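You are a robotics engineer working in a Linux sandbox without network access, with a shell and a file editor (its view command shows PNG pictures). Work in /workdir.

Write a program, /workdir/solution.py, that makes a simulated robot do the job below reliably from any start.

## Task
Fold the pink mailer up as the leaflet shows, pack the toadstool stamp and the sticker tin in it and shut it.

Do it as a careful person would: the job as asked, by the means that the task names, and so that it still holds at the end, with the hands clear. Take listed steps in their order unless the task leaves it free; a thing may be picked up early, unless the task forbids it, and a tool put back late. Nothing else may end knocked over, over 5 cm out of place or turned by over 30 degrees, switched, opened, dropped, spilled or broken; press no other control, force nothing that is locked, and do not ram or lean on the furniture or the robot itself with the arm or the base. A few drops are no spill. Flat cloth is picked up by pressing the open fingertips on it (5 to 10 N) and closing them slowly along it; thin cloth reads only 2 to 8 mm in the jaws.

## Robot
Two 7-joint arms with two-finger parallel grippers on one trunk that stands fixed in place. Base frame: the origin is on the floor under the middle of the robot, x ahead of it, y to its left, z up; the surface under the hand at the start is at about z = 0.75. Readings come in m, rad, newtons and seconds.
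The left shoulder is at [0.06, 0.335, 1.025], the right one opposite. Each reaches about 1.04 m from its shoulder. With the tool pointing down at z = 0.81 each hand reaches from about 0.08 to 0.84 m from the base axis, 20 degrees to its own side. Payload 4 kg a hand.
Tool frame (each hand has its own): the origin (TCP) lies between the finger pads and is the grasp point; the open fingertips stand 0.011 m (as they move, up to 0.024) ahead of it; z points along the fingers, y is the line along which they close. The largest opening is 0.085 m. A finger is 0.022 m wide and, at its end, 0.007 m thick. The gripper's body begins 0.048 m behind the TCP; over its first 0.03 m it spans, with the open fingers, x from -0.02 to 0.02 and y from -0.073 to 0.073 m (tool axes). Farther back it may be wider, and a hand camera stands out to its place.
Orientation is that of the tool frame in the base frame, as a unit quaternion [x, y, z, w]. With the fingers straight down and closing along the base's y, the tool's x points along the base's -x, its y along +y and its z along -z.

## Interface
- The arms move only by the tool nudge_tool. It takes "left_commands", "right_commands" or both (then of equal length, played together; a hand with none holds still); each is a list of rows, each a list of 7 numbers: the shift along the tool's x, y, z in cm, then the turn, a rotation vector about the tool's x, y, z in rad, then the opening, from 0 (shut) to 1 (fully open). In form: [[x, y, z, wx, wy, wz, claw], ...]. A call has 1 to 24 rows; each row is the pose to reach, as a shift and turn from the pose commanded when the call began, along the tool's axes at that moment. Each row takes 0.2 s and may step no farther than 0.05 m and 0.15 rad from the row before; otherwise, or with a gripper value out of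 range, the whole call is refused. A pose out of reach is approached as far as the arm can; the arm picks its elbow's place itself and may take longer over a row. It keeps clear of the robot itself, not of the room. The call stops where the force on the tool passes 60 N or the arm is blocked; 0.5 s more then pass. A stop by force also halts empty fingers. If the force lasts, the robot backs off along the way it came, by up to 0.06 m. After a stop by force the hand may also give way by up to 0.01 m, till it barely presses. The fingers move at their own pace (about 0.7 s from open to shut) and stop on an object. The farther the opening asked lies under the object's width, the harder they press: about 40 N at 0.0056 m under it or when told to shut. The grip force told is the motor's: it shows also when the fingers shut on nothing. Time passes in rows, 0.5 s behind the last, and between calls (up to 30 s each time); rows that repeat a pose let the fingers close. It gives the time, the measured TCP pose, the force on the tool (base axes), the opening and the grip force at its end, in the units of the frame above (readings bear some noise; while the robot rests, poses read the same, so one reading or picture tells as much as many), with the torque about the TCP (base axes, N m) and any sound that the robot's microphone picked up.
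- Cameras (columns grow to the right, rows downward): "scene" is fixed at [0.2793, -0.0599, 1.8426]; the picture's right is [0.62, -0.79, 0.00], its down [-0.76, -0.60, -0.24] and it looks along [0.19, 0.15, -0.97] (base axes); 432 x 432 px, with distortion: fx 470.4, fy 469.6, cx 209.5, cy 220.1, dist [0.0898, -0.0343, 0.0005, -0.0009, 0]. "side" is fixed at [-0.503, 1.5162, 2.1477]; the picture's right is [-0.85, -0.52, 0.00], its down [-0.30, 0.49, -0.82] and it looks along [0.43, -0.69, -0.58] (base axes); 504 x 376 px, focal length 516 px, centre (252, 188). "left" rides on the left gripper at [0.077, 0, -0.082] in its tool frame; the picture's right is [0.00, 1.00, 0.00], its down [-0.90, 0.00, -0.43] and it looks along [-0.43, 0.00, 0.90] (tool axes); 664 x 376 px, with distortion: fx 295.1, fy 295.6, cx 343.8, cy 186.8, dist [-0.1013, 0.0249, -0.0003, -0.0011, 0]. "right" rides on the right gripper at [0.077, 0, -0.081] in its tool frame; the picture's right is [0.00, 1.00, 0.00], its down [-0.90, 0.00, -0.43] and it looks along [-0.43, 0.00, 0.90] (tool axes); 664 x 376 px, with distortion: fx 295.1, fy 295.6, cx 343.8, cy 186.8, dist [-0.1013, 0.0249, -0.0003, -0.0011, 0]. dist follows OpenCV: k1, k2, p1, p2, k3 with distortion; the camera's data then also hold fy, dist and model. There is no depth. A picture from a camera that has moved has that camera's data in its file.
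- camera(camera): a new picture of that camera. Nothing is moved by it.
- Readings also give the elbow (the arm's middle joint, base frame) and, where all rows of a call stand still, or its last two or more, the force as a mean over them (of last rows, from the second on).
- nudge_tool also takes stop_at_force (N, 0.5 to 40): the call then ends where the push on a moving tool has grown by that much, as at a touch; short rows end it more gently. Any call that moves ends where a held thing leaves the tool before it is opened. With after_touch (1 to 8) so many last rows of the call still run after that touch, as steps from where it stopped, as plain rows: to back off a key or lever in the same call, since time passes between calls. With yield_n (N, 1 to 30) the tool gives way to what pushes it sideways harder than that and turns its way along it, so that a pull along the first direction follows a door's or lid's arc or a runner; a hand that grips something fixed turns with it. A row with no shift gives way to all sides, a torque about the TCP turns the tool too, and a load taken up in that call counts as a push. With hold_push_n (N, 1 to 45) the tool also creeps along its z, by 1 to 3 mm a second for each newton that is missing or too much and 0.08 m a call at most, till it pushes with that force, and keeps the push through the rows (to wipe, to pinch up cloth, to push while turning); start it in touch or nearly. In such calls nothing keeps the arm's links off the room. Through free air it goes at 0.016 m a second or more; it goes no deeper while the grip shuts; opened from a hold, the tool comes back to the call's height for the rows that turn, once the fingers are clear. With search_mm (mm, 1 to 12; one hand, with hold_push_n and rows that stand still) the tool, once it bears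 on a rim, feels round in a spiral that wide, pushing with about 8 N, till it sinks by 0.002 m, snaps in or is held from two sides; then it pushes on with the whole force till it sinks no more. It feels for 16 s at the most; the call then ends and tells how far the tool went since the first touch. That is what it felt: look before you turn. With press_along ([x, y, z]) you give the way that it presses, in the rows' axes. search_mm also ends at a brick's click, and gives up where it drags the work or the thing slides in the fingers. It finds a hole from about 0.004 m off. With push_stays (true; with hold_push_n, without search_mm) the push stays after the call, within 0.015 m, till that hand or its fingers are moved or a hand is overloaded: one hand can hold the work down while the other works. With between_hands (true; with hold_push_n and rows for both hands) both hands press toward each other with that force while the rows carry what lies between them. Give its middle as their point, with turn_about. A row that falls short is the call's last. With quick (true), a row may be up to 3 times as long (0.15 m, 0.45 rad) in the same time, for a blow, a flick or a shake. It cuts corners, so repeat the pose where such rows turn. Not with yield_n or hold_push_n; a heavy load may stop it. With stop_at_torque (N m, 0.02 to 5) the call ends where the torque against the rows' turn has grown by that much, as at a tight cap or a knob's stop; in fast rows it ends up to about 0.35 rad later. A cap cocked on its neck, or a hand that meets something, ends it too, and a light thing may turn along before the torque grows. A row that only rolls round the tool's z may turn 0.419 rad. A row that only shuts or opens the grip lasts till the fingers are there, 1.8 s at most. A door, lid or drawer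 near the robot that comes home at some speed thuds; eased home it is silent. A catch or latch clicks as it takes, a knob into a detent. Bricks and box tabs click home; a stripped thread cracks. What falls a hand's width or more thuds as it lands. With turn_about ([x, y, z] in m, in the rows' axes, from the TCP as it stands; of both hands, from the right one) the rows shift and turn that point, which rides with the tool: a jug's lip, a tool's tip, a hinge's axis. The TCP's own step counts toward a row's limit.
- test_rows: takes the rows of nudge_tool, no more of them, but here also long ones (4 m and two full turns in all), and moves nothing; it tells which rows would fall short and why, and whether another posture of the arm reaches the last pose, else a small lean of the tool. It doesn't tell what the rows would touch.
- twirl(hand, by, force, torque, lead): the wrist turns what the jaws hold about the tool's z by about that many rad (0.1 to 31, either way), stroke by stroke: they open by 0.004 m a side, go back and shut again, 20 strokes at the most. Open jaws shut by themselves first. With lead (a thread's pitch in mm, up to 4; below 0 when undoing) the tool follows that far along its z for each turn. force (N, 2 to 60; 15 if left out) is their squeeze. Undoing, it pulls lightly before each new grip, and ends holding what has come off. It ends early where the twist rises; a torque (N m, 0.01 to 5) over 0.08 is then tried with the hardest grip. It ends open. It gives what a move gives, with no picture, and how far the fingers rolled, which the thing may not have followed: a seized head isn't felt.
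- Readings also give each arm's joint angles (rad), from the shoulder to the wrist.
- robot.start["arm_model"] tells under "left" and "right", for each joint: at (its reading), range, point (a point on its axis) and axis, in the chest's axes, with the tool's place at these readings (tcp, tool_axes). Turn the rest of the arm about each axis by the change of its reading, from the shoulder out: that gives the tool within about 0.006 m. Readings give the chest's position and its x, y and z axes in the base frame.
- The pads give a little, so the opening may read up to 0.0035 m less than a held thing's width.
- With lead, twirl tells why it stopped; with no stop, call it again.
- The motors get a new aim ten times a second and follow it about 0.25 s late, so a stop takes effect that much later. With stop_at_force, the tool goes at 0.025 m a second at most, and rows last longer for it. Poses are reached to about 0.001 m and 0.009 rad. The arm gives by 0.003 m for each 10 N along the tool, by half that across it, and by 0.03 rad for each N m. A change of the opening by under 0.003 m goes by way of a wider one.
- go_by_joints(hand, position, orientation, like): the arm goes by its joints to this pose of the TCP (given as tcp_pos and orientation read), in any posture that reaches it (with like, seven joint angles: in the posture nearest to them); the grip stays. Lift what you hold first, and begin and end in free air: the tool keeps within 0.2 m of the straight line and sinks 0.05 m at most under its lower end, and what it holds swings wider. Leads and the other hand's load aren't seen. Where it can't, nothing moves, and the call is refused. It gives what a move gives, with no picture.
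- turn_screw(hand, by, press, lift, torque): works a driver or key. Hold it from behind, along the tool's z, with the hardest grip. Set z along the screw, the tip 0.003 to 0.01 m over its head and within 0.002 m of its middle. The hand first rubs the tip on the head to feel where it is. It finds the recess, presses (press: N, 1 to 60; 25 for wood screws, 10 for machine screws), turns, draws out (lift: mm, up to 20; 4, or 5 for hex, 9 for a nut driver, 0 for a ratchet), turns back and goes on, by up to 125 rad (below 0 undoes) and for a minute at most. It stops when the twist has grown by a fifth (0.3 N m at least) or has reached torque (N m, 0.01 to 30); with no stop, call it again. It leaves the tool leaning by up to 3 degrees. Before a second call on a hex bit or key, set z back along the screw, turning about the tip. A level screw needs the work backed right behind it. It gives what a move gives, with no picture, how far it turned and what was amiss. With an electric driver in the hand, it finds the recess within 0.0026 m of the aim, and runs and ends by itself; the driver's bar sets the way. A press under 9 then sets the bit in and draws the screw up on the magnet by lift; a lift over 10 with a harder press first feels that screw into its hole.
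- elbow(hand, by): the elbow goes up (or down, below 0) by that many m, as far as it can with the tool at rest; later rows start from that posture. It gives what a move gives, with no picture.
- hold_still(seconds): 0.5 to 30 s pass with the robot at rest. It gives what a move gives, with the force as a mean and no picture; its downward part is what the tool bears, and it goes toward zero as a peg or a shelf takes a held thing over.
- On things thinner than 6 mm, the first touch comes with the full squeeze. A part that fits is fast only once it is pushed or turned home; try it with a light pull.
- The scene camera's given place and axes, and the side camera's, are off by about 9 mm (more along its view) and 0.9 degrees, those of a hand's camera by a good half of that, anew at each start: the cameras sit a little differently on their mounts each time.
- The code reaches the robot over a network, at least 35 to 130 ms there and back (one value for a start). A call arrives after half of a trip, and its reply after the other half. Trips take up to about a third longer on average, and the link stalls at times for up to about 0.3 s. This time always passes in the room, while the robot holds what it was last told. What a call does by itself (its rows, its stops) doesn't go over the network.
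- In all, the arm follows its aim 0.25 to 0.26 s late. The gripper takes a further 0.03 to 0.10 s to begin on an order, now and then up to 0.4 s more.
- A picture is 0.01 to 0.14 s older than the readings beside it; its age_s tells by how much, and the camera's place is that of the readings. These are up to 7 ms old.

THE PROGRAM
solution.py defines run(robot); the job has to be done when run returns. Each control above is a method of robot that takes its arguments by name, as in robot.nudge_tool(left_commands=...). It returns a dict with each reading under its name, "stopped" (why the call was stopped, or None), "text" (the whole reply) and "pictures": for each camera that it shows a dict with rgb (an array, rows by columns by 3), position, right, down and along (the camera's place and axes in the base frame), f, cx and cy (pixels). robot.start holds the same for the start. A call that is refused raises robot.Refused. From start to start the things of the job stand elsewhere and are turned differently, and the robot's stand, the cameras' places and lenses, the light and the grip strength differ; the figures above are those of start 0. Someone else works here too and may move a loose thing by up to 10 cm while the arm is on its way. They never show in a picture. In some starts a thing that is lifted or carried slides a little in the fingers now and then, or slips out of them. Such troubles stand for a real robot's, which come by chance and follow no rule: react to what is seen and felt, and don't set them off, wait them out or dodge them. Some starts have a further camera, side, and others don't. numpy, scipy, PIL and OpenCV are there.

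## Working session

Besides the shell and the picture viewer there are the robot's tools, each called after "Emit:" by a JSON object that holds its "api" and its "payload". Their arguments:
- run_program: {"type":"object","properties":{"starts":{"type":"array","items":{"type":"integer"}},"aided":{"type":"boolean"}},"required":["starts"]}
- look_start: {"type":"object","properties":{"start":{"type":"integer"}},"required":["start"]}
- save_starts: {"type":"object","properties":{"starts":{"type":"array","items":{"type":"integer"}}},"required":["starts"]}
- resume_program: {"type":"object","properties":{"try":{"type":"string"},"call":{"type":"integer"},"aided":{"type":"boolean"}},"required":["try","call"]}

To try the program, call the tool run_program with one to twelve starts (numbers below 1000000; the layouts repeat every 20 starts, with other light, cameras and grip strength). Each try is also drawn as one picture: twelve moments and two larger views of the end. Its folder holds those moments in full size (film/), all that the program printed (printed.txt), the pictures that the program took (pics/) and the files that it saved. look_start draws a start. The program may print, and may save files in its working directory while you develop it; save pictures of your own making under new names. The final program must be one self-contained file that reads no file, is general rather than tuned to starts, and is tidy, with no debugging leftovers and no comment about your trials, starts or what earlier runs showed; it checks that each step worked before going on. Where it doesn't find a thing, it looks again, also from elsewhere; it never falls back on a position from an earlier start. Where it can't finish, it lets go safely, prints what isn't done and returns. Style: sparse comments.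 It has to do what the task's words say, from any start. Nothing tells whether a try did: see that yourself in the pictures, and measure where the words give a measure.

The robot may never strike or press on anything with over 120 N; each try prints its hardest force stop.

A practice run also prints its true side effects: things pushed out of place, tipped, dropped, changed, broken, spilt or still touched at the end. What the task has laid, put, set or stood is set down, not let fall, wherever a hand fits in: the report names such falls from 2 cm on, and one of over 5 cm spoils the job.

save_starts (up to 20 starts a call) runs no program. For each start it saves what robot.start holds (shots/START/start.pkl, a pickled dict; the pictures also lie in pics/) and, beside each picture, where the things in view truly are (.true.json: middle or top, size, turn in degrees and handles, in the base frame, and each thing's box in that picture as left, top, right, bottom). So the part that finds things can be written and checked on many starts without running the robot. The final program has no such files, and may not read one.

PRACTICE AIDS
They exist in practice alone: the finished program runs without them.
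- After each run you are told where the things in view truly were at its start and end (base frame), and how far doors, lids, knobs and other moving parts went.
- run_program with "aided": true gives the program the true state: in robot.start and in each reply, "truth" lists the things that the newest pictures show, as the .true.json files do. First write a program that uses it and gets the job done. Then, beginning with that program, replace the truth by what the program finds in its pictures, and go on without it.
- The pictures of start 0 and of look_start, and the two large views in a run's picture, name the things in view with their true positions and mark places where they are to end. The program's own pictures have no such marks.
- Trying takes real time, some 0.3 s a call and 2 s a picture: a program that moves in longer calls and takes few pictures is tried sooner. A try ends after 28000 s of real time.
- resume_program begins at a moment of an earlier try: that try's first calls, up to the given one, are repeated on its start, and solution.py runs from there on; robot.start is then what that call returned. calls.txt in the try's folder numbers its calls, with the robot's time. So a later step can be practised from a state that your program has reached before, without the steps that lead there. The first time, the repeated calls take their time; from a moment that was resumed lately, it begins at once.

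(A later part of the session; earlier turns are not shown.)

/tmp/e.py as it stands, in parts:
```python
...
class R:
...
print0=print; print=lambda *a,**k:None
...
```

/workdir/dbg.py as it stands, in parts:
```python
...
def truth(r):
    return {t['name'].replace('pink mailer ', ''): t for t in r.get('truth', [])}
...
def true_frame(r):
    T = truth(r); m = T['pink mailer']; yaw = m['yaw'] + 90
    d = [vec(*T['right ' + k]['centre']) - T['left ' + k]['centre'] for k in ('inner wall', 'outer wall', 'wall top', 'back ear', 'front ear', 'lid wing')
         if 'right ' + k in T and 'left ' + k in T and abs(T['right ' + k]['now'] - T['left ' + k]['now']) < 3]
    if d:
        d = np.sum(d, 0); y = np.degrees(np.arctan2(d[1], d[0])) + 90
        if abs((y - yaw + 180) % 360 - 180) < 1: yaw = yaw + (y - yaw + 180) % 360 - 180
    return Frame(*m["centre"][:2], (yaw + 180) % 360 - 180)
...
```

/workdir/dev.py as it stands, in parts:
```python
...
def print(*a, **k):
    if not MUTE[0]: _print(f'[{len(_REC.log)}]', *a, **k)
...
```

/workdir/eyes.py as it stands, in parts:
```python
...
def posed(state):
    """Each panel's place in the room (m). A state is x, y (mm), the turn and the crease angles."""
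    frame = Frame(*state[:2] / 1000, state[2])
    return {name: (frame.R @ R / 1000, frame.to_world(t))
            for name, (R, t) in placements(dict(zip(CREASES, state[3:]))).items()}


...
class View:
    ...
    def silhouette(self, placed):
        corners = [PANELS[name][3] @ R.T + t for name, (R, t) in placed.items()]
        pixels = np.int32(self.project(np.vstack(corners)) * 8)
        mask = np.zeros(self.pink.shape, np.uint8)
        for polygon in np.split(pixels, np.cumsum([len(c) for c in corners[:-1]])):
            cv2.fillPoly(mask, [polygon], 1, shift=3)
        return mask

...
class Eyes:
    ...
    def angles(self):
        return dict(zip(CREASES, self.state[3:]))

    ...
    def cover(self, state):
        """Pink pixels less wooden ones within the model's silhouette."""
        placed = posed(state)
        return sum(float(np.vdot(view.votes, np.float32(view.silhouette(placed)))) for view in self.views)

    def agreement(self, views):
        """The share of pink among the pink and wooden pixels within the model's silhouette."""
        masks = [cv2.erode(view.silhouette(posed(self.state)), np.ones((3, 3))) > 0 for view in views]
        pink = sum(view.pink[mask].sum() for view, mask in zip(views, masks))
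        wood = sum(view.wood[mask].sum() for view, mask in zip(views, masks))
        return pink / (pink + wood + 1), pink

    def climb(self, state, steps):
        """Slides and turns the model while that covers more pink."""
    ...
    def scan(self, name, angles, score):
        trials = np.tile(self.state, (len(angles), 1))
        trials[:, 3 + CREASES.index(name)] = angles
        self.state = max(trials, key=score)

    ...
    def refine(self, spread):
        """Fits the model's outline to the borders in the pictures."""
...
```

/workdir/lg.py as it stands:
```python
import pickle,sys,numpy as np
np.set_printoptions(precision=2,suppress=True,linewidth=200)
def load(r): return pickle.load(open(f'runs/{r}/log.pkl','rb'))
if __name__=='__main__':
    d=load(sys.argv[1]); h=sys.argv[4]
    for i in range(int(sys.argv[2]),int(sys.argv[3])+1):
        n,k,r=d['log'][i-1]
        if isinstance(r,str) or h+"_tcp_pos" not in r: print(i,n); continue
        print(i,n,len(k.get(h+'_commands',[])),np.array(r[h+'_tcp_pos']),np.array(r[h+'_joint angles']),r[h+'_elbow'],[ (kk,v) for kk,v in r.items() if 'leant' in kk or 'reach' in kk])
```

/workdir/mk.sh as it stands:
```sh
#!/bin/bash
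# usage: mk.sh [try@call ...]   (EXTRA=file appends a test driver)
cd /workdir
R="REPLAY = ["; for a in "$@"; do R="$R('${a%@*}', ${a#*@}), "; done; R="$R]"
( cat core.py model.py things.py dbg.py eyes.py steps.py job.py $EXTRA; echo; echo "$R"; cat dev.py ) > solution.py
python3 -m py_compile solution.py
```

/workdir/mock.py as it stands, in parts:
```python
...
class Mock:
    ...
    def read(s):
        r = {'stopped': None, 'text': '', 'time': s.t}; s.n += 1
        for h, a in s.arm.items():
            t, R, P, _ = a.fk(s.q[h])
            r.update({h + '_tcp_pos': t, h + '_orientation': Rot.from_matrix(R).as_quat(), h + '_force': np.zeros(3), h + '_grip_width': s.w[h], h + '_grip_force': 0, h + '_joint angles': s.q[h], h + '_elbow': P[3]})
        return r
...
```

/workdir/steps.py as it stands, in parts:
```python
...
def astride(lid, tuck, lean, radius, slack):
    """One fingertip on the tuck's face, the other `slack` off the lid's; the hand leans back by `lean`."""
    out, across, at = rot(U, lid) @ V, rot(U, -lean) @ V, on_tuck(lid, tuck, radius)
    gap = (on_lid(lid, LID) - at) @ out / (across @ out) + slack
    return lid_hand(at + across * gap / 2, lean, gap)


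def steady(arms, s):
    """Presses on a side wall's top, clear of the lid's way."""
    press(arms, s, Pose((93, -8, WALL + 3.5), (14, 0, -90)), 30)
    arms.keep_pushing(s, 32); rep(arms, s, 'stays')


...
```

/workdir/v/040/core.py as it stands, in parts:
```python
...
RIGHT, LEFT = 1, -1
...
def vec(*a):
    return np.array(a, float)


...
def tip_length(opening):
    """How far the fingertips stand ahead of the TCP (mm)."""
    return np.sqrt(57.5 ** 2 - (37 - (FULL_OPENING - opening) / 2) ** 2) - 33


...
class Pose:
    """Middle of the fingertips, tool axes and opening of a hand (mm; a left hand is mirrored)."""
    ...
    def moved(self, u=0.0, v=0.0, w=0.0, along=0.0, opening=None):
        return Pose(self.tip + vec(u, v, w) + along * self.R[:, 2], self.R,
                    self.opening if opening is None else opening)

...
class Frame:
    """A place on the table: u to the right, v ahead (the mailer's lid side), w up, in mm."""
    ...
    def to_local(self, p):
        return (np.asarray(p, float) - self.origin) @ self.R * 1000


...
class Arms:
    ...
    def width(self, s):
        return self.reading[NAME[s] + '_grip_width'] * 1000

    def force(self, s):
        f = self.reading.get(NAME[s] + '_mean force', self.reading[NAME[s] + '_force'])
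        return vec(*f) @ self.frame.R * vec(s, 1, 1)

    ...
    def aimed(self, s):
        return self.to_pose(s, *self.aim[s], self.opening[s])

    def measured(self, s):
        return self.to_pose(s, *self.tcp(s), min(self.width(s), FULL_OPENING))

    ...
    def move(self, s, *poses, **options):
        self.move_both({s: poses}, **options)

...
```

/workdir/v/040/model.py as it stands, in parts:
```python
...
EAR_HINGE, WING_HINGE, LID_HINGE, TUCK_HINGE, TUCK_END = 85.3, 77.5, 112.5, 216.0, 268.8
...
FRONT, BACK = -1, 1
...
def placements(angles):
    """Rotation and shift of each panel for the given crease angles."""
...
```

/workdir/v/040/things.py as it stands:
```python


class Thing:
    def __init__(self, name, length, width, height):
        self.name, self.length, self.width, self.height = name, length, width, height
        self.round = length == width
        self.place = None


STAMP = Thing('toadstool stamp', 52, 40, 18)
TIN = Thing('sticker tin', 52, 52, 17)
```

```bash
cd /workdir && python3 - <<'E'
from lg import load
import numpy as np,cv2
d=load('041_start78')
L=d['log']
print([(i+1,L[i][0],L[i][1].get('camera')) for i in range(333,346)])
P=[L[i][2]['pictures'][L[i][1]['camera']]['rgb'] for i in range(342,345)]
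cv2.imwrite('v/a.png',np.hstack([cv2.resize(P[0],(376,376),interpolation=cv2.INTER_AREA),P[1],P[2]])[...,::-1])
E
grep SEEN runs/041_start78/printed.txt | cut -c1-170
```

```text
[(334, 'nudge_tool', None), (335, 'nudge_tool', None), (336, 'nudge_tool', None), (337, 'nudge_tool', None), (338, 'camera', 'scene'), (339, 'camera', 'right'), (340, 'camera', 'left'), (341, 'nudge_tool', None), (342, 'camera', 'scene'), (343, 'camera', 'right'), (344, 'camera', 'left'), (345, 'nudge_tool', None), (346, 'nudge_tool', None)]
[16] SEEN 457,128 -102 1.000
[31] SEEN 458,128 -102 1.000
[46] SEEN 458,128 -102 1.000
[59] SEEN 410,50 -54 1.000
[85] SEEN 410,50 -54 wall+=40 1.000
[105] SEEN 407,54 -56 wall+=86 ear++=-17 ear-+=-17 1.000
[119] SEEN 516,72 -0 wall+=84 ear++=-18 ear-+=-17 1.000
[139] SEEN 516,72 -0 wall-=45 wall+=84 ear++=-18 ear-+=-18 1.000
[157] SEEN 517,72 0 wall-=85 wall+=84 ear+-=-15 ear++=-18 ear--=-16 ear-+=-18 1.000
[188] SEEN 517,72 0 wall-=85 wall+=74 ear+-=-4 ear++=86 ear--=-17 ear-+=-18 0.998
[206] SEEN 517,72 0 wall-=79 wall+=74 ear+-=98 ear++=86 ear--=-18 ear-+=-18 1.000
[227] SEEN 516,72 0 wall-=81 wall+=75 ear+-=98 ear++=86 ear--=92 ear-+=90 1.000
[252] SEEN 516,72 0 wall-=81 wall+=75 ear+-=98 ear++=86 outer+=43 ear--=92 ear-+=89 1.000
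[274] SEEN 517,73 0 wall-=81 wall+=75 ear+-=99 ear++=85 outer+=42 ear--=92 ear-+=89 outer-=43 1.000
[314] SEEN 521,70 2 wall-=86 wall+=88 ear+-=99 ear++=83 outer+=89 top+=92 inner+=94 ear--=92 ear-+=89 outer-=37 1.000
[345] SEEN 556,69 2 wall-=49 wall+=42 ear+-=99 ear++=83 outer+=87 top+=92 inner+=94 ear--=92 ear-+=89 outer-=87 top-=85 inner-=100 0.988Traceback (most recent call last):
  File "<stdin>", line 6, in <module>
KeyError: 'camera'
```

```bash
cd /workdir && cat > /tmp/r.py <<'E'
import sys,glob,re
sys.path.insert(0,'/workdir')
from lg import load
exec(open('core.py').read()); exec(open('model.py').read()); exec(open('things.py').read()); exec(open('dbg.py').read()); exec(open('steps.py').read())
for run in sorted(sum([glob.glob(f'runs/{a}*') for a in sys.argv[1:]],[])):
    txt=open(run+'/printed.txt').read()
    ids=[int(x) for x in re.findall(r'\[(\d+)\] (?:in|let) r',txt)]
    if not ids: continue
    d=load(run[5:]); line=run[9:]
    for i in ids[:3]:
        n,k,r=d['log'][i-1]; T=truth(r)
        if 'lid' not in T or 'tuck flap' not in T: continue
        f=true_frame(r); R=Rotation.from_quat(r['right_orientation']).as_matrix(); w=r['right_grip_width']*1000
        tip=f.to_local(vec(*r['right_tcp_pos'])+R[:,2]*tip_length(w)/1000); R=f.R.T@R
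        bw=T['back wall']['now'] if 'back wall' in T else 90
        P=placements({('wall',BACK):bw,'lid':T['lid']['now'],'tuck':T['tuck flap']['now']})
        cs_=[tip+R@vec(-11,sg*w/2,0) for sg in (1,-1)]; cs_.sort(key=lambda p:p[1])
        a=(cs_[0]-P['tuck'][1])@P['tuck'][0]; b=(cs_[1]-P['lid'][1])@P['lid'][0]
        line+=f" | l={T['lid']['now']:.0f} tf={T['tuck flap']['now']:.0f} w={w:.1f}/{k['right_commands'][-1][6]*85.4:.1f} r={a[1]-TUCK_HINGE:.0f} z={a[2]:.1f} lid:{TUCK_HINGE-b[1]:.0f},{b[2]:.1f}"
    print(line)
E
python3 /tmp/r.py 040 041; python3 - <<'E'
import sys
sys.path.insert(0,'/workdir')
from lg import load
import numpy as np,cv2
d=load('041_start78')
L=d['log']
rows=[]
for j in (337,341):
  P=[L[i][2]['pictures'][L[i][1]['camera']]['rgb'] for i in range(j,j+3)]
  rows.append(np.hstack([cv2.resize(P[0],(376,376),interpolation=cv2.INTER_AREA),P[1],P[2]]))
cv2.imwrite('/workdir/v/a.png',np.vstack(rows)[...,::-1])
E
```

```text
start61 | l=15 tf=104 w=42.4/43.2 r=40 z=1.0 lid:24,0.7 | l=68 tf=103 w=38.8/37.2 r=33 z=-0.2 lid:29,3.2 | l=69 tf=102 w=80.1/80.0 r=57 z=-31.9 lid:31,3.6
start65 | l=15 tf=105 w=43.8/43.0 r=42 z=1.1 lid:26,0.7 | l=71 tf=104 w=37.7/37.2 r=30 z=0.2 lid:31,2.1 | l=70 tf=101 w=80.7/80.0 r=57 z=-31.2 lid:32,3.4
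start69 | l=16 tf=106 w=44.1/43.1 r=43 z=0.9 lid:25,1.2 | l=70 tf=108 w=38.3/37.2 r=31 z=0.4 lid:33,1.6 | l=71 tf=100 w=80.6/80.0 r=55 z=-28.6 lid:34,1.8
start73 | l=14 tf=104 w=44.4/43.1 r=42 z=0.9 lid:24,0.9 | l=69 tf=102 w=39.0/37.2 r=32 z=-0.9 lid:29,3.2 | l=68 tf=98 w=80.4/80.0 r=60 z=-28.1 lid:31,3.7
start74 | l=17 tf=101 w=43.6/43.0 r=37 z=1.4 lid:24,-2.1 | l=70 tf=101 w=38.1/37.2 r=29 z=0.1 lid:29,1.1 | l=70 tf=101 w=80.2/80.0 r=56 z=-31.0 lid:31,1.8
start75 | l=15 tf=104 w=43.4/42.8 r=41 z=1.0 lid:23,0.8 | l=69 tf=105 w=37.5/37.2 r=31 z=-0.1 lid:30,3.1 | l=69 tf=101 w=80.6/80.0 r=58 z=-30.3 lid:33,3.4
start76 | l=13 tf=104 w=44.1/43.0 r=42 z=1.3 lid:24,0.0 | l=69 tf=104 w=38.5/37.2 r=32 z=-0.8 lid:30,3.6 | l=70 tf=101 w=80.2/80.0 r=57 z=-33.4 lid:30,4.0
start62 | l=17 tf=101 w=44.4/42.9 r=41 z=1.2 lid:23,0.4 | l=71 tf=103 w=38.9/36.7 r=29 z=1.1 lid:31,0.1 | l=72 tf=96 w=80.8/80.0 r=55 z=-27.2 lid:33,0.6
start64 | l=15 tf=103 w=44.4/43.1 r=42 z=1.0 lid:24,0.7 | l=68 tf=106 w=38.6/36.7 r=31 z=0.8 lid:32,1.2 | l=69 tf=101 w=80.6/80.0 r=58 z=-30.7 lid:32,3.5
start66 | l=14 tf=104 w=43.4/43.1 r=41 z=1.4 lid:24,0.4 | l=68 tf=106 w=38.0/36.7 r=30 z=0.4 lid:32,1.3 | l=69 tf=101 w=80.2/80.0 r=57 z=-32.2 lid:30,3.7
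start70 | l=14 tf=101 w=44.3/43.1 r=41 z=1.2 lid:22,0.2 | l=68 tf=105 w=38.9/36.7 r=30 z=1.4 lid:33,0.9 | l=68 tf=101 w=81.3/80.0 r=60 z=-30.1 lid:32,3.3
start72 | l=14 tf=103 w=43.5/43.2 r=41 z=1.3 lid:23,0.6 | l=51 tf=100 w=57.7/36.7 r=55 z=4.0 lid:31,1.0 | l=69 tf=57 w=80.9/80.0 r=65 z=16.8 lid:30,3.3
start77 | l=14 tf=101 w=44.6/42.9 r=42 z=0.9 lid:22,0.5 | l=53 tf=95 w=59.7/36.7 r=58 z=3.9 lid:28,3.2 | l=69 tf=55 w=81.0/80.0 r=65 z=18.6 lid:30,3.5
start79 | l=15 tf=104 w=43.4/43.0 r=41 z=1.2 lid:24,0.1 | l=68 tf=111 w=36.6/36.7 r=30 z=-0.0 lid:32,1.4 | l=67 tf=101 w=80.8/80.0 r=61 z=-28.7 lid:33,3.7
```

View /workdir/v/a.png

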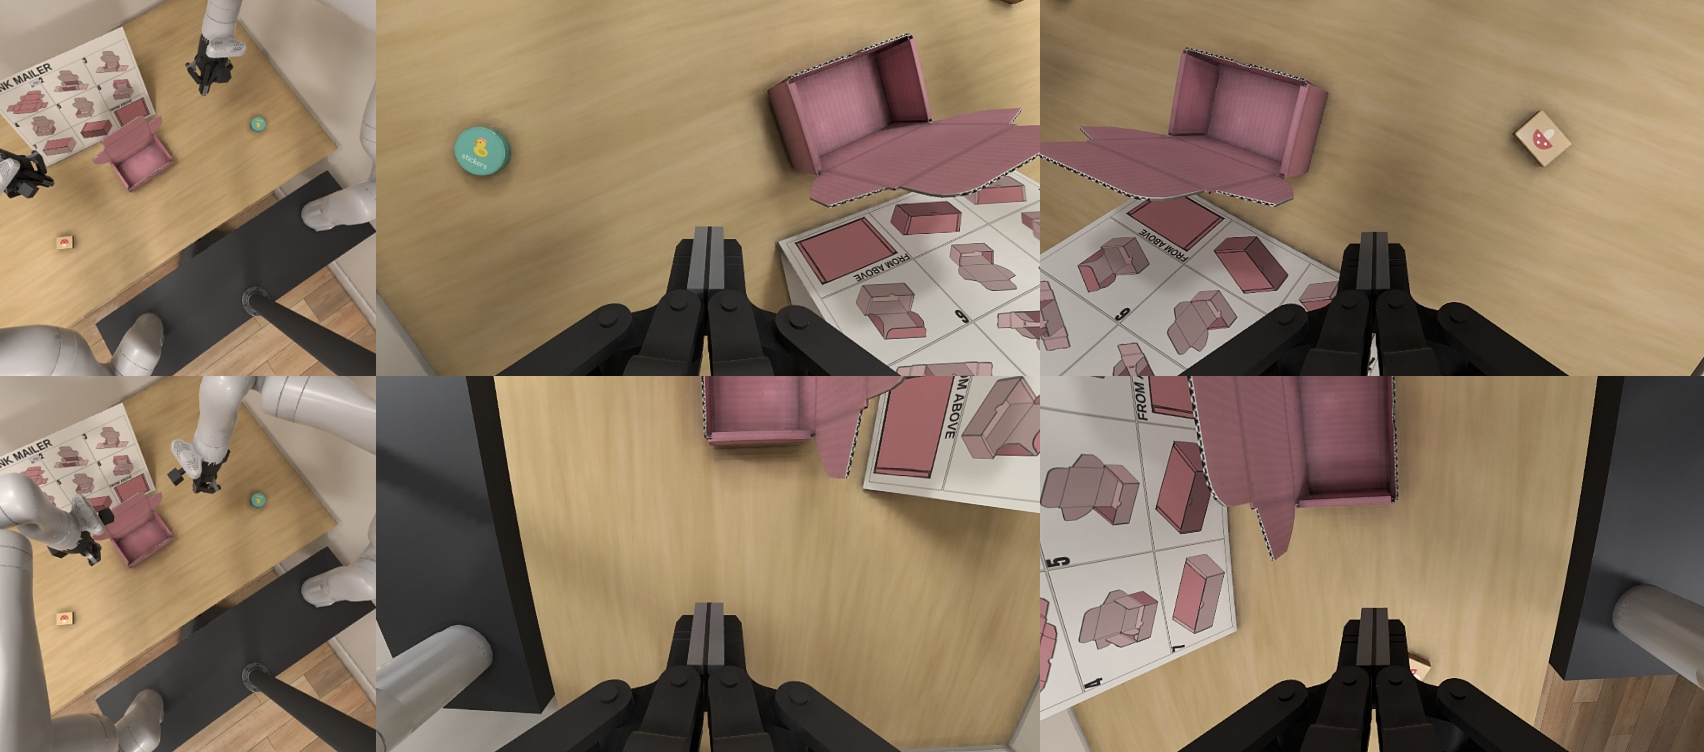

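```bash
cd /workdir && cat > t11.py <<'E'

def run(robot):
    arms = Arms(robot, Frame(0.45, 0.02), lambda: None)
    def stamp():
        t = truth(arms.reading)['toadstool stamp']; return t
    t = stamp(); print(t['centre'], t['yaw'])
    s = LEFT
    arms.frame = f = Frame(*t['centre'][:2], (t['yaw'] + 45) % 90 - 45)
    half = 20 if abs((t['yaw'] - f.turn + 90) % 180 - 90) < 10 else 26
    def u(): return (f.to_local(stamp()['centre']) * vec(s, 1, 1)).round(1)[:2]
    print(half, u())
    at = -(half + 7 + 21.5)
    P = lambda du, o, w=4, v=0: Pose((at + du, v, w), (0, 0, 180), o)
    arms.move(s, P(-8, 43, 100), P(-8, 43, 4))
    du = 0
    seqs = {'const': [43] * 12, 'small': [43.1, 43.2, 43.3, 42.3, 41.3, 40.3, 39.8, 39.3, 38.8, 38.1, 37.4, 36.7],
            'one small': [42] * 12, 'small up': [44] * 12, 'mid': [41, 39, 37, 35, 33, 31, 29, 27, 25, 23, 21, 19], 'big': [39] * 4 + [35] * 8}
    for name, seq in list(seqs.items()) + [('small', seqs['small'])]:
        arms.move(s, P(du - 10, 50), rest=2); arms.move(s, P(du - 10, 43), rest=2)
        du = u()[0] + 2
        arms.move(s, P(du, 43), step=3, rest=3); a = u(); t0 = arms.reading['time']
        arms.move(s, *[P(du, o, 4 + i * 0.4, 3 * (i % 2)) for i, o in enumerate(seq)], rest=1)
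        print(name, a, u(), round(arms.width(s), 1), round(arms.reading['time'] - t0, 1))
        arms.move(s, P(du - 10, 50), rest=2)
E
EXTRA=t11.py ./mk.sh
```

```text
(no output)
```

Emit:
{"api": "run_program", "payload": {"starts": [72], "aided": true}}

```text
start 72: the program ran to its end; ended at 71 s after 36 calls; force stops 0; side effects: none; picture: runs/042_start72/film.png
truly, at the start (base frame, m): pink mailer middle [0.412, -0.001, 0.751], turned -147.0 degrees; toadstool stamp middle [0.385, 0.283, 0.759], turned -92.0 degrees; pink mailer inside top [0.414, -0.005, 0.753], turned -147.0 degrees; sticker tin middle [0.51, -0.404, 0.758], turned 15.0 degrees; pink mailer left front ear middle [0.458, 0.126, 0.751], turned to -0.0 degrees (shut 90.0, open 0.0); pink mailer left inner wall middle [0.565, 0.099, 0.751], turned to 0.0 degrees (shut 90.0, open 0.0); pink mailer left wall top middle [0.538, 0.081, 0.751], turned to 0.0 degrees (shut 90.0, open 0.0); pink mailer left outer wall middle [0.51, 0.063, 0.751], turned to -0.0 degrees (shut 90.0, open 0.0); pink mailer front wall middle [0.366, 0.068, 0.751], turned to 0.0 degrees (shut 90.0, open 0.0); pink mailer right lid wing middle [0.42, -0.193, 0.751], turned to 0.0 degrees (shut 90.0, open 0.0); pink mailer tuck flap middle [0.545, -0.204, 0.751], turned to -0.0 degrees (shut 90.0, open 0.0); pink mailer left back ear middle [0.547, -0.01, 0.751], turned to 0.0 degrees (shut 90.0, open 0.0); pink mailer lid middle [0.502, -0.139, 0.751], turned to -0.0 degrees (shut 90.0, open 0.0); pink mailer right back ear middle [0.366, -0.129, 0.751], turned to 0.0 degrees (shut 90.0, open 0.0); pink mailer back wall middle [0.458, -0.071, 0.751], turned to -0.0 degrees (shut 90.0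, open 0.0); pink mailer right front ear middle [0.276, 0.007, 0.751], turned to -0.0 degrees (shut 90.0, open 0.0)
truly, at the end (base frame, m): pink mailer middle [0.412, -0.001, 0.751], turned -147.0 degrees; toadstool stamp middle [0.386, 0.349, 0.759], turned -90.0 degrees; pink mailer inside top [0.414, -0.005, 0.753], turned -147.0 degrees; sticker tin middle [0.51, -0.404, 0.758], turned 15.0 degrees; pink mailer left front ear middle [0.458, 0.126, 0.751], turned to -0.0 degrees (shut 90.0, open 0.0); pink mailer front wall middle [0.366, 0.068, 0.751], turned to 0.0 degrees (shut 90.0, open 0.0); pink mailer left outer wall middle [0.51, 0.063, 0.751], turned to -0.0 degrees (shut 90.0, open 0.0); pink mailer left wall top middle [0.538, 0.081, 0.751], turned to 0.0 degrees (shut 90.0, open 0.0); pink mailer left inner wall middle [0.565, 0.099, 0.751], turned to 0.0 degrees (shut 90.0, open 0.0); pink mailer right front ear middle [0.276, 0.007, 0.751], turned to -0.0 degrees (shut 90.0, open 0.0); pink mailer left back ear middle [0.547, -0.01, 0.751], turned to 0.0 degrees (shut 90.0, open 0.0); pink mailer right lid wing middle [0.42, -0.193, 0.751], turned to 0.0 degrees (shut 90.0, open 0.0); pink mailer tuck flap middle [0.545, -0.204, 0.751], turned to -0.0 degrees (shut 90.0, open 0.0); pink mailer right outer wall middle [0.313, -0.066, 0.751], turned to -0.0 degrees (shut 90.0, open 0.0); pink mailer lid middle [0.502, -0.139, 0.751], turned to -0.0 degrees (shut 90.0, open 0.0); pink mailer back wall middle [0.458, -0.071, 0.751], turned to -0.0 degrees (shut 90.0, open 0.0)
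truly, parts that move: pink mailer left front ear turns from 90 (shut) to 0 (open) degrees: -0 at the start, -0 to -0 on the way, -0 at the end; pink mailer left inner wall turns from 90 (shut) to 0 (open) degrees: 0 at the start, 0 to 0 on the way, 0 at the end; pink mailer left wall top turns from 90 (shut) to 0 (open) degrees: 0 at the start, 0 to 0 on the way, 0 at the end; pink mailer left outer wall turns from 90 (shut) to 0 (open) degrees: -0 at the start, -0 to -0 on the way, -0 at the end; pink mailer front wall turns from 90 (shut) to 0 (open) degrees: 0 at the start, 0 to 0 on the way, 0 at the end; pink mailer right lid wing turns from 90 (shut) to 0 (open) degrees: 0 at the start, 0 to 0 on the way, 0 at the end; pink mailer tuck flap turns from 90 (shut) to 0 (open) degrees: -0 at the start, -0 to -0 on the way, -0 at the end; pink mailer left back ear turns from 90 (shut) to 0 (open) degrees: 0 at the start, 0 to 0 on the way, 0 at the end
[0] [0.385, 0.283, 0.759] -92.0
[0] 26 [-0.  0.]
[5] const [ 9.  -0.3] [ 9.  -0.3] 42.3 3.4
[10] small [18.  -0.6] [19.  -0.7] 37.6 3.3
[15] one small [27.  -0.9] [29. -1.] 42.0 3.3
[20] small up [37.  -0.3] [38.  -0.3] 43.2 3.3
[25] mid [46.  -0.6] [47.  -0.6] 19.3 3.9
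[30] big [56. -1.] [56. -1.] 35.2 3.3
[35] small [65.  -1.3] [66.  -1.3] 36.7 3.9
```

```bash
cd /workdir && cat > t12.py <<'E'

def contact(arms, tag):
    r = arms.reading; T = truth(r)
    f = true_frame(r); R = Rotation.from_quat(r['right_orientation']).as_matrix(); w = r['right_grip_width'] * 1000
    tip = f.to_local(vec(*r['right_tcp_pos']) + R[:, 2] * tip_length(w) / 1000); R = f.R.T @ R
    bw = T['back wall']['now'] if 'back wall' in T else 90
    if 'lid' not in T or 'tuck flap' not in T: return print(tag, 'unseen')
    P = placements({('wall', BACK): bw, 'lid': T['lid']['now'], 'tuck': T['tuck flap']['now']})
    c = sorted([tip + R @ vec(-11, sg * w / 2, 0) for sg in (1, -1)], key=lambda p: p[1])
    a = (c[0] - P['tuck'][1]) @ P['tuck'][0]; b = (c[1] - P['lid'][1]) @ P['lid'][0]
    print(tag, f"l={T['lid']['now']:.0f} tf={T['tuck flap']['now']:.0f} w={w:.1f}/{arms.opening[1]:.1f} r={a[1]-TUCK_HINGE:.0f} z={a[2]:.1f} lid:{TUCK_HINGE-b[1]:.0f},{b[2]:.1f}", arms.force(1).round(1), r['right_grip_force'], (arms.measured(1).tip - arms.aimed(1).tip).round(1), r['right_joint angles'][4:])
class Stop(Exception): pass
def shut_lid(arms, s, lid):
    steady(arms, -s)
    marks = np.array([(lid, 30, 15, 42, 24), (lid, 45, 15, 43, 20), (lid + 13, 70, 12, 43, 18),
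                          (lid + 15, 102, 10, 41, 12), (lid / 2 + 18, 106, 4, 40, 0), (32, 109, -6, 38, 0),
                          (48, 112, -16, 34, 0), (60, 113, -25, 32, 0), (72, 111, -30, 27, 0)])
    path = [astride(*(a + t * (b - a))) for a, b in zip(marks, marks[1:]) for t in (1 / 3, 2 / 3, 1)]
    arms.move(s, astride(*marks[0]).moved(along=-70), astride(*marks[0]))
    arms.move(s, *path[:12], rest=1); contact(arms, 'in')
    for a, b in CUTS:
        arms.move(s, *path[a:b], rest=1); contact(arms, b)
    raise Stop
CUTS = [(12, 15), (15, 18), (18, 21), (21, 24)]
E
EXTRA=t12.py ./mk.sh 041_start72@403
cat > /tmp/p.py <<'E'
import pickle,sys
exec(open('/tmp/e.py').read().split('out=[]')[0])
name,at=sys.argv[1],int(sys.argv[2])
r=R(name); print0=print; print=lambda *a,**k:None
old=Eyes.follow
def follow(self,near,expected):
    if r.i>=at:
        pickle.dump((self.state,self.cameras,self.views,near,expected),open('/tmp/f.pkl','wb')); raise Done
    return old(self,near,expected)
Eyes.follow=follow
try: run(r)
except Done: print0('saved',r.i)
E
python3 /tmp/p.py 041_start78 340
```

```text
saved 340
```

Emit:
{"api": "resume_program", "payload": {"try": "041_start72", "call": 403, "aided": true}}

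```text
start 72: the program ran to its end; ended at 781 s after 5 calls; force stops 0; side effects: mailer lid is still touched; mailer flap is still touched; mailer left roll is still touched; picture: runs/043_start72/film.png
truly, at the start (base frame, m): pink mailer middle [0.412, -0.001, 0.751], turned -147.0 degrees; toadstool stamp middle [0.385, 0.283, 0.759], turned -92.0 degrees; pink mailer inside top [0.414, -0.005, 0.753], turned -147.0 degrees; sticker tin middle [0.51, -0.404, 0.758], turned 15.0 degrees; pink mailer left front ear middle [0.458, 0.126, 0.751], turned to -0.0 degrees (shut 90.0, open 0.0); pink mailer left inner wall middle [0.565, 0.099, 0.751], turned to 0.0 degrees (shut 90.0, open 0.0); pink mailer left wall top middle [0.538, 0.081, 0.751], turned to 0.0 degrees (shut 90.0, open 0.0); pink mailer left outer wall middle [0.51, 0.063, 0.751], turned to -0.0 degrees (shut 90.0, open 0.0); pink mailer front wall middle [0.366, 0.068, 0.751], turned to 0.0 degrees (shut 90.0, open 0.0); pink mailer right lid wing middle [0.42, -0.193, 0.751], turned to 0.0 degrees (shut 90.0, open 0.0); pink mailer tuck flap middle [0.545, -0.204, 0.751], turned to -0.0 degrees (shut 90.0, open 0.0); pink mailer left back ear middle [0.547, -0.01, 0.751], turned to 0.0 degrees (shut 90.0, open 0.0); pink mailer lid middle [0.502, -0.139, 0.751], turned to -0.0 degrees (shut 90.0, open 0.0); pink mailer right back ear middle [0.366, -0.129, 0.751], turned to 0.0 degrees (shut 90.0, open 0.0); pink mailer back wall middle [0.458, -0.071, 0.751], turned to -0.0 degrees (shut 90.0, open 0.0); pink mailer right front ear middle [0.276, 0.007, 0.751], turned to -0.0 degrees (shut 90.0, open 0.0)
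truly, at the end (base frame, m): pink mailer middle [0.527, 0.072, 0.751], turned -86.0 degrees; toadstool stamp middle [0.524, 0.118, 0.762], turned -174.0 degrees; pink mailer inside top [0.531, 0.072, 0.753], turned -86.0 degrees; sticker tin middle [0.527, 0.055, 0.761], turned 80.0 degrees; pink mailer left wall top middle [0.521, 0.156, 0.811], turned to 81.2 degrees (shut 90.0, open 0.0); pink mailer tuck flap middle [0.484, 0.069, 0.822], turned to 113.2 degrees (shut 90.0, open 0.0); pink mailer left lid wing middle [0.518, 0.148, 0.809], turned to 90.1 degrees (shut 90.0, open 0.0); pink mailer lid middle [0.531, 0.072, 0.829], turned to 67.4 degrees (shut 90.0, open 0.0); pink mailer left outer wall middle [0.521, 0.16, 0.781], turned to 90.4 degrees (shut 90.0, open 0.0); pink mailer left inner wall middle [0.522, 0.153, 0.782], turned to 98.0 degrees (shut 90.0, open 0.0); pink mailer left front ear middle [0.49, 0.154, 0.781], turned to 90.0 degrees (shut 90.0, open 0.0); pink mailer left back ear middle [0.551, 0.159, 0.779], turned to 90.0 degrees (shut 90.0, open 0.0); pink mailer front wall middle [0.472, 0.068, 0.781], turned to 86.4 degrees (shut 90.0, open 0.0); pink mailer right lid wing middle [0.528, -0.005, 0.809], turned to 90.6 degrees (shut 90.0, open 0.0); pink mailer right wall top middle [0.534, -0.013, 0.811], turned to 81.0 degrees (shut 90.0, open 0.0); pink mailer back wall middle [0.58, 0.076, 0.781], turned to 91.3 degrees (shut 90.0, open 0.0)
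truly, parts that move: pink mailer left front ear turns from 90 (shut) to 0 (open) degrees: -0 at the start, -37.2 to 167 on the way, 90 at the end; pink mailer left inner wall turns from 90 (shut) to 0 (open) degrees: 0 at the start, 0 to 109.5 on the way, 98 at the end; pink mailer left wall top turns from 90 (shut) to 0 (open) degrees: 0 at the start, -0.8 to 99 on the way, 81.2 at the end; pink mailer left outer wall turns from 90 (shut) to 0 (open) degrees: -0 at the start, -0.1 to 90.4 on the way, 90.4 at the end; pink mailer front wall turns from 90 (shut) to 0 (open) degrees: 0 at the start, 0 to 152.2 on the way, 86.4 at the end; pink mailer right lid wing turns from 90 (shut) to 0 (open) degrees: 0 at the start, 0 to 172 on the way, 90.6 at the end; pink mailer tuck flap turns from 90 (shut) to 0 (open) degrees: -0 at the start, -0 to 115.5 on the way, 113.2 at the end; pink mailer left back ear turns from 90 (shut) to 0 (open) degrees: 0 at the start, -32 to 167.4 on the way, 90 at the end
replay ('041_start72', 403) 4.299999999999933
[403] in l=14 tf=103 w=43.5/43.2 r=41 z=1.3 lid:23,0.6 [-2.3  0.2  2.2] 1.1 [-0.3  0.2  1.8] [-0.25, 0.862, 1.281]
[404] 15 l=27 tf=109 w=43.2/42.2 r=41 z=1.3 lid:30,0.5 [-0.1 -0.5  4.1] 2.4 [0.2 0.2 1.4] [-0.225, 0.541, 1.358]
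[405]   STOP stopped in row 4 (right hand): the held thing left the tool; the commanded pose is now the measured one
[406] 18 l=44 tf=111 w=40.9/39.6 r=37 z=1.3 lid:33,0.4 [-0.1 -2.   3.1] 1.7 [-0.4 -0.7  1.1] [-0.199, 0.206, 1.414]
[407] 21 l=56 tf=116 w=38.8/38.5 r=36 z=1.3 lid:36,0.9 [-1.3 -0.3  3.3] 3.7 [-0.   0.8  1. ] [-0.155, -0.094, 1.45]
[408] 24 l=67 tf=113 w=37.7/36.7 r=32 z=1.4 lid:36,1.1 [ 0.4 -1.1  3.1] 3.6 [0.5 0.7 1.3] [-0.14, -0.3, 1.464]
Traceback (most recent call last):
  File "solution.py", line 1415, in run
    try: _run(_REC)
         ~~~~^^^^^^
  File "solution.py", line 1342, in run
    stage()
    ~~~~~^^
  File "solution.py", line 1329, in shut
    self.attempt('shut the lid', lambda: shut_lid(arms, RIGHT, lean), {'lid': 91, 'tuck': 89, **wings})
    ~~~~~~~~~~~~^^^^^^^^^^^^^^^^^^^^^^^^^^^^^^^^^^^^^^^^^^^^^^^^^^^^^^^^^^^^^^^^^^^^^^^^^^^^^^^^^^^^^^^
  File "solution.py", line 1199, in attempt
    step()
    ~~~~^^
  File "solution.py", line 1329, in <lambda>
    self.attempt('shut the lid', lambda: shut_lid(arms, RIGHT, lean), {'lid': 91, 'tuck': 89, **wings})
                                         ~~~~~~~~^^^^^^^^^^^^^^^^^^^
  File "solution.py", line 1371, in shut_lid
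    raise Stop
<run_path>.Stop
```

```bash
cd /workdir && sed -i 's/^CUTS = .*/CUTS = [(12, 24)]/; s/^class Stop(Exception)/class Stop(BaseException)/' t12.py && cat >> t12.py <<'E'
_r0 = run
def run(robot):
    try: _r0(robot)
    except Stop: pass
E
EXTRA=t12.py ./mk.sh 041_start72@403
cat > /tmp/q.py <<'E'
import pickle
exec(open('/tmp/e.py').read().split('class Done')[0])
state,cams,views,near,expected=pickle.load(open('/tmp/f.pkl','rb'))
self=Eyes(None); self.state=state; self.cameras=cams; self.views=views
def sh(t): print(t,np.round(self.state[:3]),{k:round(v) for k,v in self.angles.items() if abs(v)>3}.values(),self.agreement(self.views),self.cover(self.state))
prior = np.r_[near.origin[:2] * 1000, near.turn, [expected.get(*item) for item in self.angles.items()]]
self.state=prior; sh('prior'); free=expected
ims=[]
def draw():
    row=[]
    for v in self.views:
        m=cv2.erode(v.silhouette(posed(self.state)),np.ones((3,3)))>0
        im=np.zeros(m.shape+(3,),np.uint8); im[v.pink]=(200,100,200); im[v.wood]=(60,120,160); im[m]//=2; im[m&v.wood]=(0,255,0)
        row.append(cv2.resize(im,(int(im.shape[1]*376/im.shape[0]),376),interpolation=0))
    ims.append(np.hstack(row))
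draw()
for steps in ((16, 8, 4), (4, 2)):
    self.state = self.climb(self.state, steps); sh('climb')
    for name in free:
        self.scan(name, np.arange(-20, 111, 5), lambda state: self.cover(state) - 3 * abs(state - prior)[3:].sum())
    sh('scan')
self.refine(np.r_[50, 50, 20, [15 if name in free else 4 if abs(angle) > 8 else 1 for name, angle in self.angles.items()]]); sh('refine'); draw()
cv2.imwrite('v/a.png',np.vstack(ims))
E
python3 /tmp/q.py
```

```text
prior [521.  70.   2.] dict_values([86, 89, 99, 83, 89, 92, 94, 92, 89, 90, 82, 98]) (np.float64(0.9924694935635855), np.int64(50345)) 51070.0
climb [525.  70.   2.] dict_values([86, 89, 99, 83, 89, 92, 94, 92, 89, 90, 82, 98]) (np.float64(0.9987943841636526), np.int64(51364)) 53021.0
scan [525.  70.   2.] dict_values([85, 50, 99, 83, 89, 92, 94, 92, 89, 90, 80, 100]) (np.float64(0.9397323726196604), np.int64(54777)) 52565.0
climb [523.  70.   2.] dict_values([85, 50, 99, 83, 89, 92, 94, 92, 89, 90, 80, 100]) (np.float64(0.9396030326262884), np.int64(55150)) 52776.0
scan [523.  70.   2.] dict_values([85, 60, 99, 83, 89, 92, 94, 92, 89, 90, 80, 100]) (np.float64(0.9365944482058226), np.int64(55334)) 52770.0
refine [521.  70.   2.] dict_values([87, 55, 99, 82, 87, 92, 94, 92, 87, 89, 85, 101]) (np.float64(0.9386494763379185), np.int64(55477)) 52797.0
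```

Emit:
{"api": "resume_program", "payload": {"try": "041_start72", "call": 403, "aided": true}}

```text
start 72: the program ran to its end; ended at 778 s after 1 calls; force stops 0; side effects: mailer lid is still touched; mailer flap is still touched; mailer left roll is still touched; picture: runs/044_start72/film.png
truly, at the start (base frame, m): pink mailer middle [0.412, -0.001, 0.751], turned -147.0 degrees; toadstool stamp middle [0.385, 0.283, 0.759], turned -92.0 degrees; pink mailer inside top [0.414, -0.005, 0.753], turned -147.0 degrees; sticker tin middle [0.51, -0.404, 0.758], turned 15.0 degrees; pink mailer left front ear middle [0.458, 0.126, 0.751], turned to -0.0 degrees (shut 90.0, open 0.0); pink mailer left inner wall middle [0.565, 0.099, 0.751], turned to 0.0 degrees (shut 90.0, open 0.0); pink mailer left wall top middle [0.538, 0.081, 0.751], turned to 0.0 degrees (shut 90.0, open 0.0); pink mailer left outer wall middle [0.51, 0.063, 0.751], turned to -0.0 degrees (shut 90.0, open 0.0); pink mailer front wall middle [0.366, 0.068, 0.751], turned to 0.0 degrees (shut 90.0, open 0.0); pink mailer right lid wing middle [0.42, -0.193, 0.751], turned to 0.0 degrees (shut 90.0, open 0.0); pink mailer tuck flap middle [0.545, -0.204, 0.751], turned to -0.0 degrees (shut 90.0, open 0.0); pink mailer left back ear middle [0.547, -0.01, 0.751], turned to 0.0 degrees (shut 90.0, open 0.0); pink mailer lid middle [0.502, -0.139, 0.751], turned to -0.0 degrees (shut 90.0, open 0.0); pink mailer right back ear middle [0.366, -0.129, 0.751], turned to 0.0 degrees (shut 90.0, open 0.0); pink mailer back wall middle [0.458, -0.071, 0.751], turned to -0.0 degrees (shut 90.0, open 0.0); pink mailer right front ear middle [0.276, 0.007, 0.751],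 turned to -0.0 degrees (shut 90.0, open 0.0)
truly, at the end (base frame, m): pink mailer middle [0.527, 0.072, 0.751], turned -86.0 degrees; toadstool stamp middle [0.524, 0.118, 0.762], turned -174.0 degrees; sticker tin middle [0.527, 0.055, 0.761], turned 80.0 degrees; pink mailer left wall top middle [0.521, 0.156, 0.811], turned to 81.2 degrees (shut 90.0, open 0.0); pink mailer tuck flap middle [0.482, 0.069, 0.821], turned to 109.9 degrees (shut 90.0, open 0.0); pink mailer left lid wing middle [0.517, 0.149, 0.809], turned to 90.1 degrees (shut 90.0, open 0.0); pink mailer lid middle [0.531, 0.072, 0.829], turned to 68.2 degrees (shut 90.0, open 0.0); pink mailer left outer wall middle [0.521, 0.16, 0.781], turned to 90.4 degrees (shut 90.0, open 0.0); pink mailer left inner wall middle [0.522, 0.153, 0.782], turned to 98.1 degrees (shut 90.0, open 0.0); pink mailer left front ear middle [0.49, 0.154, 0.781], turned to 90.0 degrees (shut 90.0, open 0.0); pink mailer front wall middle [0.472, 0.068, 0.781], turned to 86.4 degrees (shut 90.0, open 0.0); pink mailer right lid wing middle [0.528, -0.005, 0.809], turned to 90.6 degrees (shut 90.0, open 0.0); pink mailer right wall top middle [0.533, -0.013, 0.811], turned to 81.0 degrees (shut 90.0, open 0.0); pink mailer back wall middle [0.58, 0.076, 0.781], turned to 91.3 degrees (shut 90.0, open 0.0); pink mailer right inner wall middle [0.533, -0.009, 0.783], turned to 98.2 degrees (shut 90.0, open 0.0); pink mailer right outer wall middle [0.534, -0.016, 0.781], turned to 89.6 degrees (shut 90.0, open 0.0)
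truly, parts that move: pink mailer left front ear turns from 90 (shut) to 0 (open) degrees: -0 at the start, -0 to 90 on the way, 90 at the end; pink mailer left inner wall turns from 90 (shut) to 0 (open) degrees: 0 at the start, 0 to 98.2 on the way, 98.1 at the end; pink mailer left wall top turns from 90 (shut) to 0 (open) degrees: 0 at the start, 0 to 81.2 on the way, 81.2 at the end; pink mailer left outer wall turns from 90 (shut) to 0 (open) degrees: -0 at the start, -0 to 90.4 on the way, 90.4 at the end; pink mailer front wall turns from 90 (shut) to 0 (open) degrees: 0 at the start, 0 to 86.4 on the way, 86.4 at the end; pink mailer right lid wing turns from 90 (shut) to 0 (open) degrees: 0 at the start, 0 to 90.7 on the way, 90.6 at the end; pink mailer tuck flap turns from 90 (shut) to 0 (open) degrees: -0 at the start, -0 to 110 on the way, 109.9 at the end; pink mailer left back ear turns from 90 (shut) to 0 (open) degrees: 0 at the start, 0 to 0 on the way, 0 at the end
replay ('041_start72', 403) 4.299999999999933
[403] in l=14 tf=103 w=43.5/43.2 r=41 z=1.3 lid:23,0.6 [-2.3  0.2  2.2] 1.1 [-0.3  0.2  1.8] [-0.25, 0.862, 1.281]
[404] 24 l=68 tf=110 w=37.6/36.7 r=30 z=1.2 lid:34,1.2 [-1.6 -1.1  3.1] 3.7 [-0.5 -1.3  1.2] [-0.157, -0.304, 1.494]
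```

View /workdir/v/a.png

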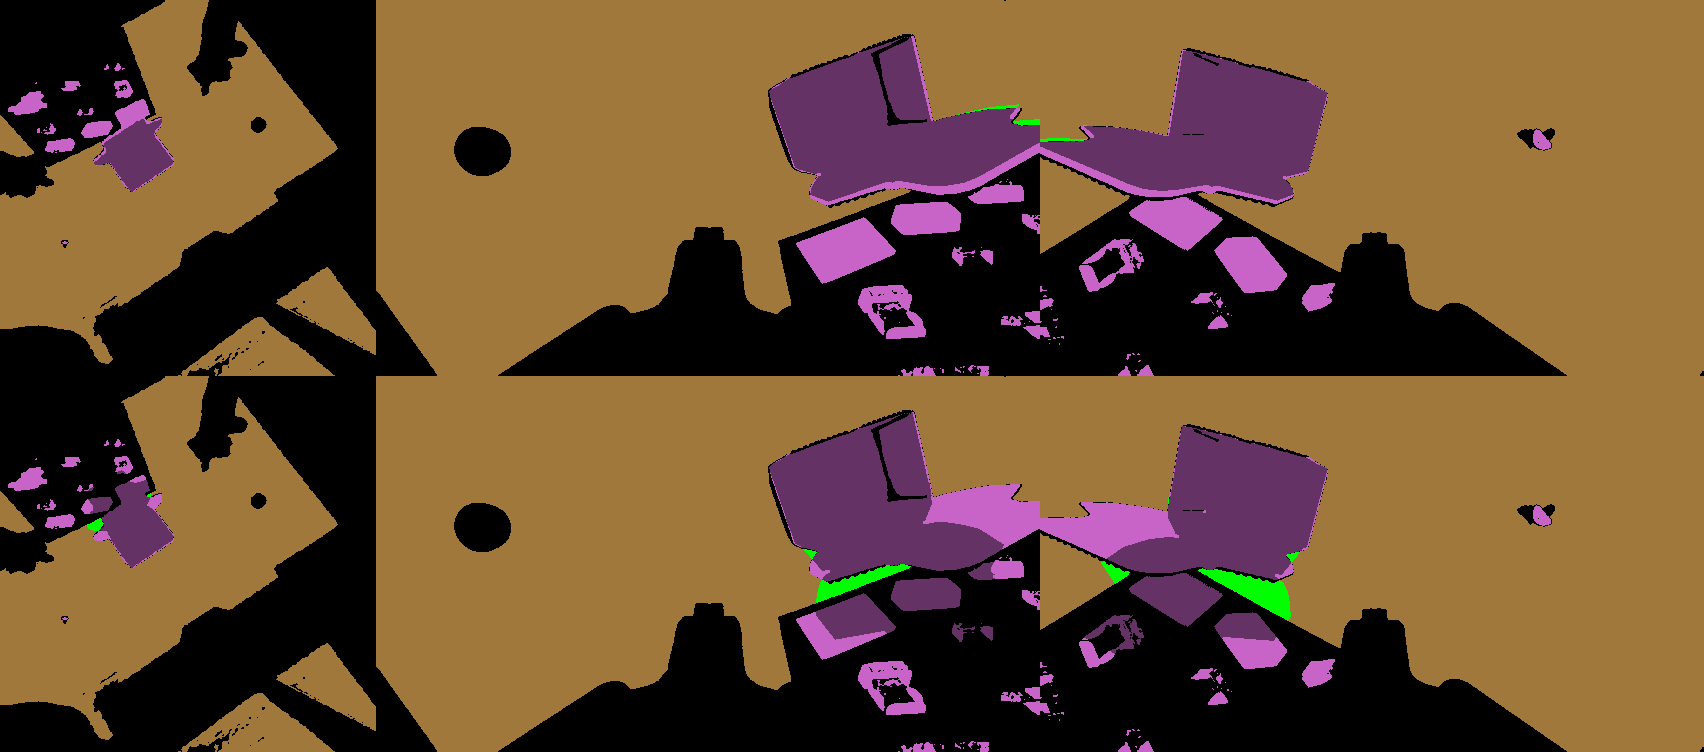

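```bash
cd /workdir && cat ev2.py; du -sh runs; df -h /tmp | tail -1; free -g | head -2; ls -d runs/0[234]*_start* | while read d; do [ -f $d/log.pkl ] && echo -n "$(basename $d):$(du -m $d/log.pkl | cut -f1) "; done
```

```text
from ev import *
def expect(w):
    s=RIGHT if 'right' in w else LEFT; e=BACK if 'back' in w else FRONT
    if 'outer wall' in w: return {('outer',s):42}
    if w.startswith('lift'): return {('wall',e):44}
    if w.startswith('stand'): return {('wall',e):84,('ear',RIGHT,e):-15,('ear',LEFT,e):-15}
    if 'ears' in w: return {('ear',s,x):89 for x in (BACK,FRONT)}
    if 'inner wall' in w: return {('outer',s):90,('top',s):82,('inner',s):98,('wall',BACK):89,('wall',FRONT):86}
    if 'wing' in w: return {('wing',s):91}
    if 'tuck' in w: return {'tuck':44}
    if 'lid' in w: return {'lid':91,'tuck':89}
    return {}
def runit(run,stop=None,verbose=True):
    run,*par=run.split('+'); L=load(run)['log']; print(run); P,E,ls=start(L)
    marks=[(int(a),b) for a,b in re.findall(r'\[(\d+)\] > (.*)',open(f'runs/{run}/printed.txt').read())]
    for p in par: marks=[(int(a),b) for a,b in re.findall(r'\[(\d+)\] > (.*)',open(f'runs/{p}/printed.txt').read()) if int(a)<marks[0][0]]+marks
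    for k,i in enumerate(ls[1:],1):
        w=[b for a,b in marks if ls[k-1]+3<=a<=i]; w=w[-1] if w else ''
        f,A,TT=tstate(L,i); near=Frame(*f.origin[:2]+.004,f.turn+2) if 'slide' in w else E.frame
        f,A2,TT=tstate(L,i,2); A={**A2,**A}
        W_=[j for j in range(ls[k-1]+3,i) if L[j][0]=='camera' and L[j][1]['camera']=='scene']
        for j in W_: P.i=j; print('   watch',np.round(E.agreement(E.take('scene')),3).tolist(),end='')
        P.i=i; E.look(); t=time.time(); ok=E.follow(near,expect(w)); a=E.angles
        print(f'{k} {w[:22]:22s}',ok,f'{E.agreement(E.views)[0]:.3f}',((E.frame.origin-f.origin)[:2]*1000).round(1),round((E.frame.turn-f.turn+180)%360-180,1),f'{time.time()-t:.1f}s',
              ' '.join(f'{short(n)}={a[n]:.0f}/{A[n]:.0f}' for n in a if n in A and abs(a[n]-A[n])>2.5),'|',' '.join(f'{short(n)}={a[n]:.0f}' for n in a if n not in A and n[0]=='wall' and a[n]>5))
        if k==stop: draw(E); break
    return E
if __name__=='__main__':
    for r in sys.argv[1:]: r,*s=r.split('@'); runit(r,int(s[0]) if s else None)
4.1G	runs
/dev/vda        252G  5.5G   76G   7% /
               total        used        free      shared  buff/cache   available
Mem:               3           0           3           0           0           3
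020_start5:8 021_start5:9 022_start5:9 023_start5:9 024_start5:10 025_start5:10 026_start5:17 027_start1:52 027_start15:44 027_start4:26 027_start9:24 028_start24:56 028_start26:53 028_start29:53 031_start29:60 032_start24:74 033_start40:75 033_start42:77 033_start43:83 033_start47:77 033_start48:83 033_start50:80 033_start51:71 033_start52:78 034_start48:83 035_start48:32 036_start48:78 037_start48:77 038_start48:86 039_start48:86 040_start61:74 040_start65:71 040_start66:61 040_start69:74 040_start73:74 040_start74:74 040_start75:69 040_start76:74 041_start62:74 041_start64:77 041_start66:71 041_start70:74 041_start72:80 041_start77:80 041_start78:69 041_start79:71 042_start72:3 043_start72:72 044_start72:72 
```

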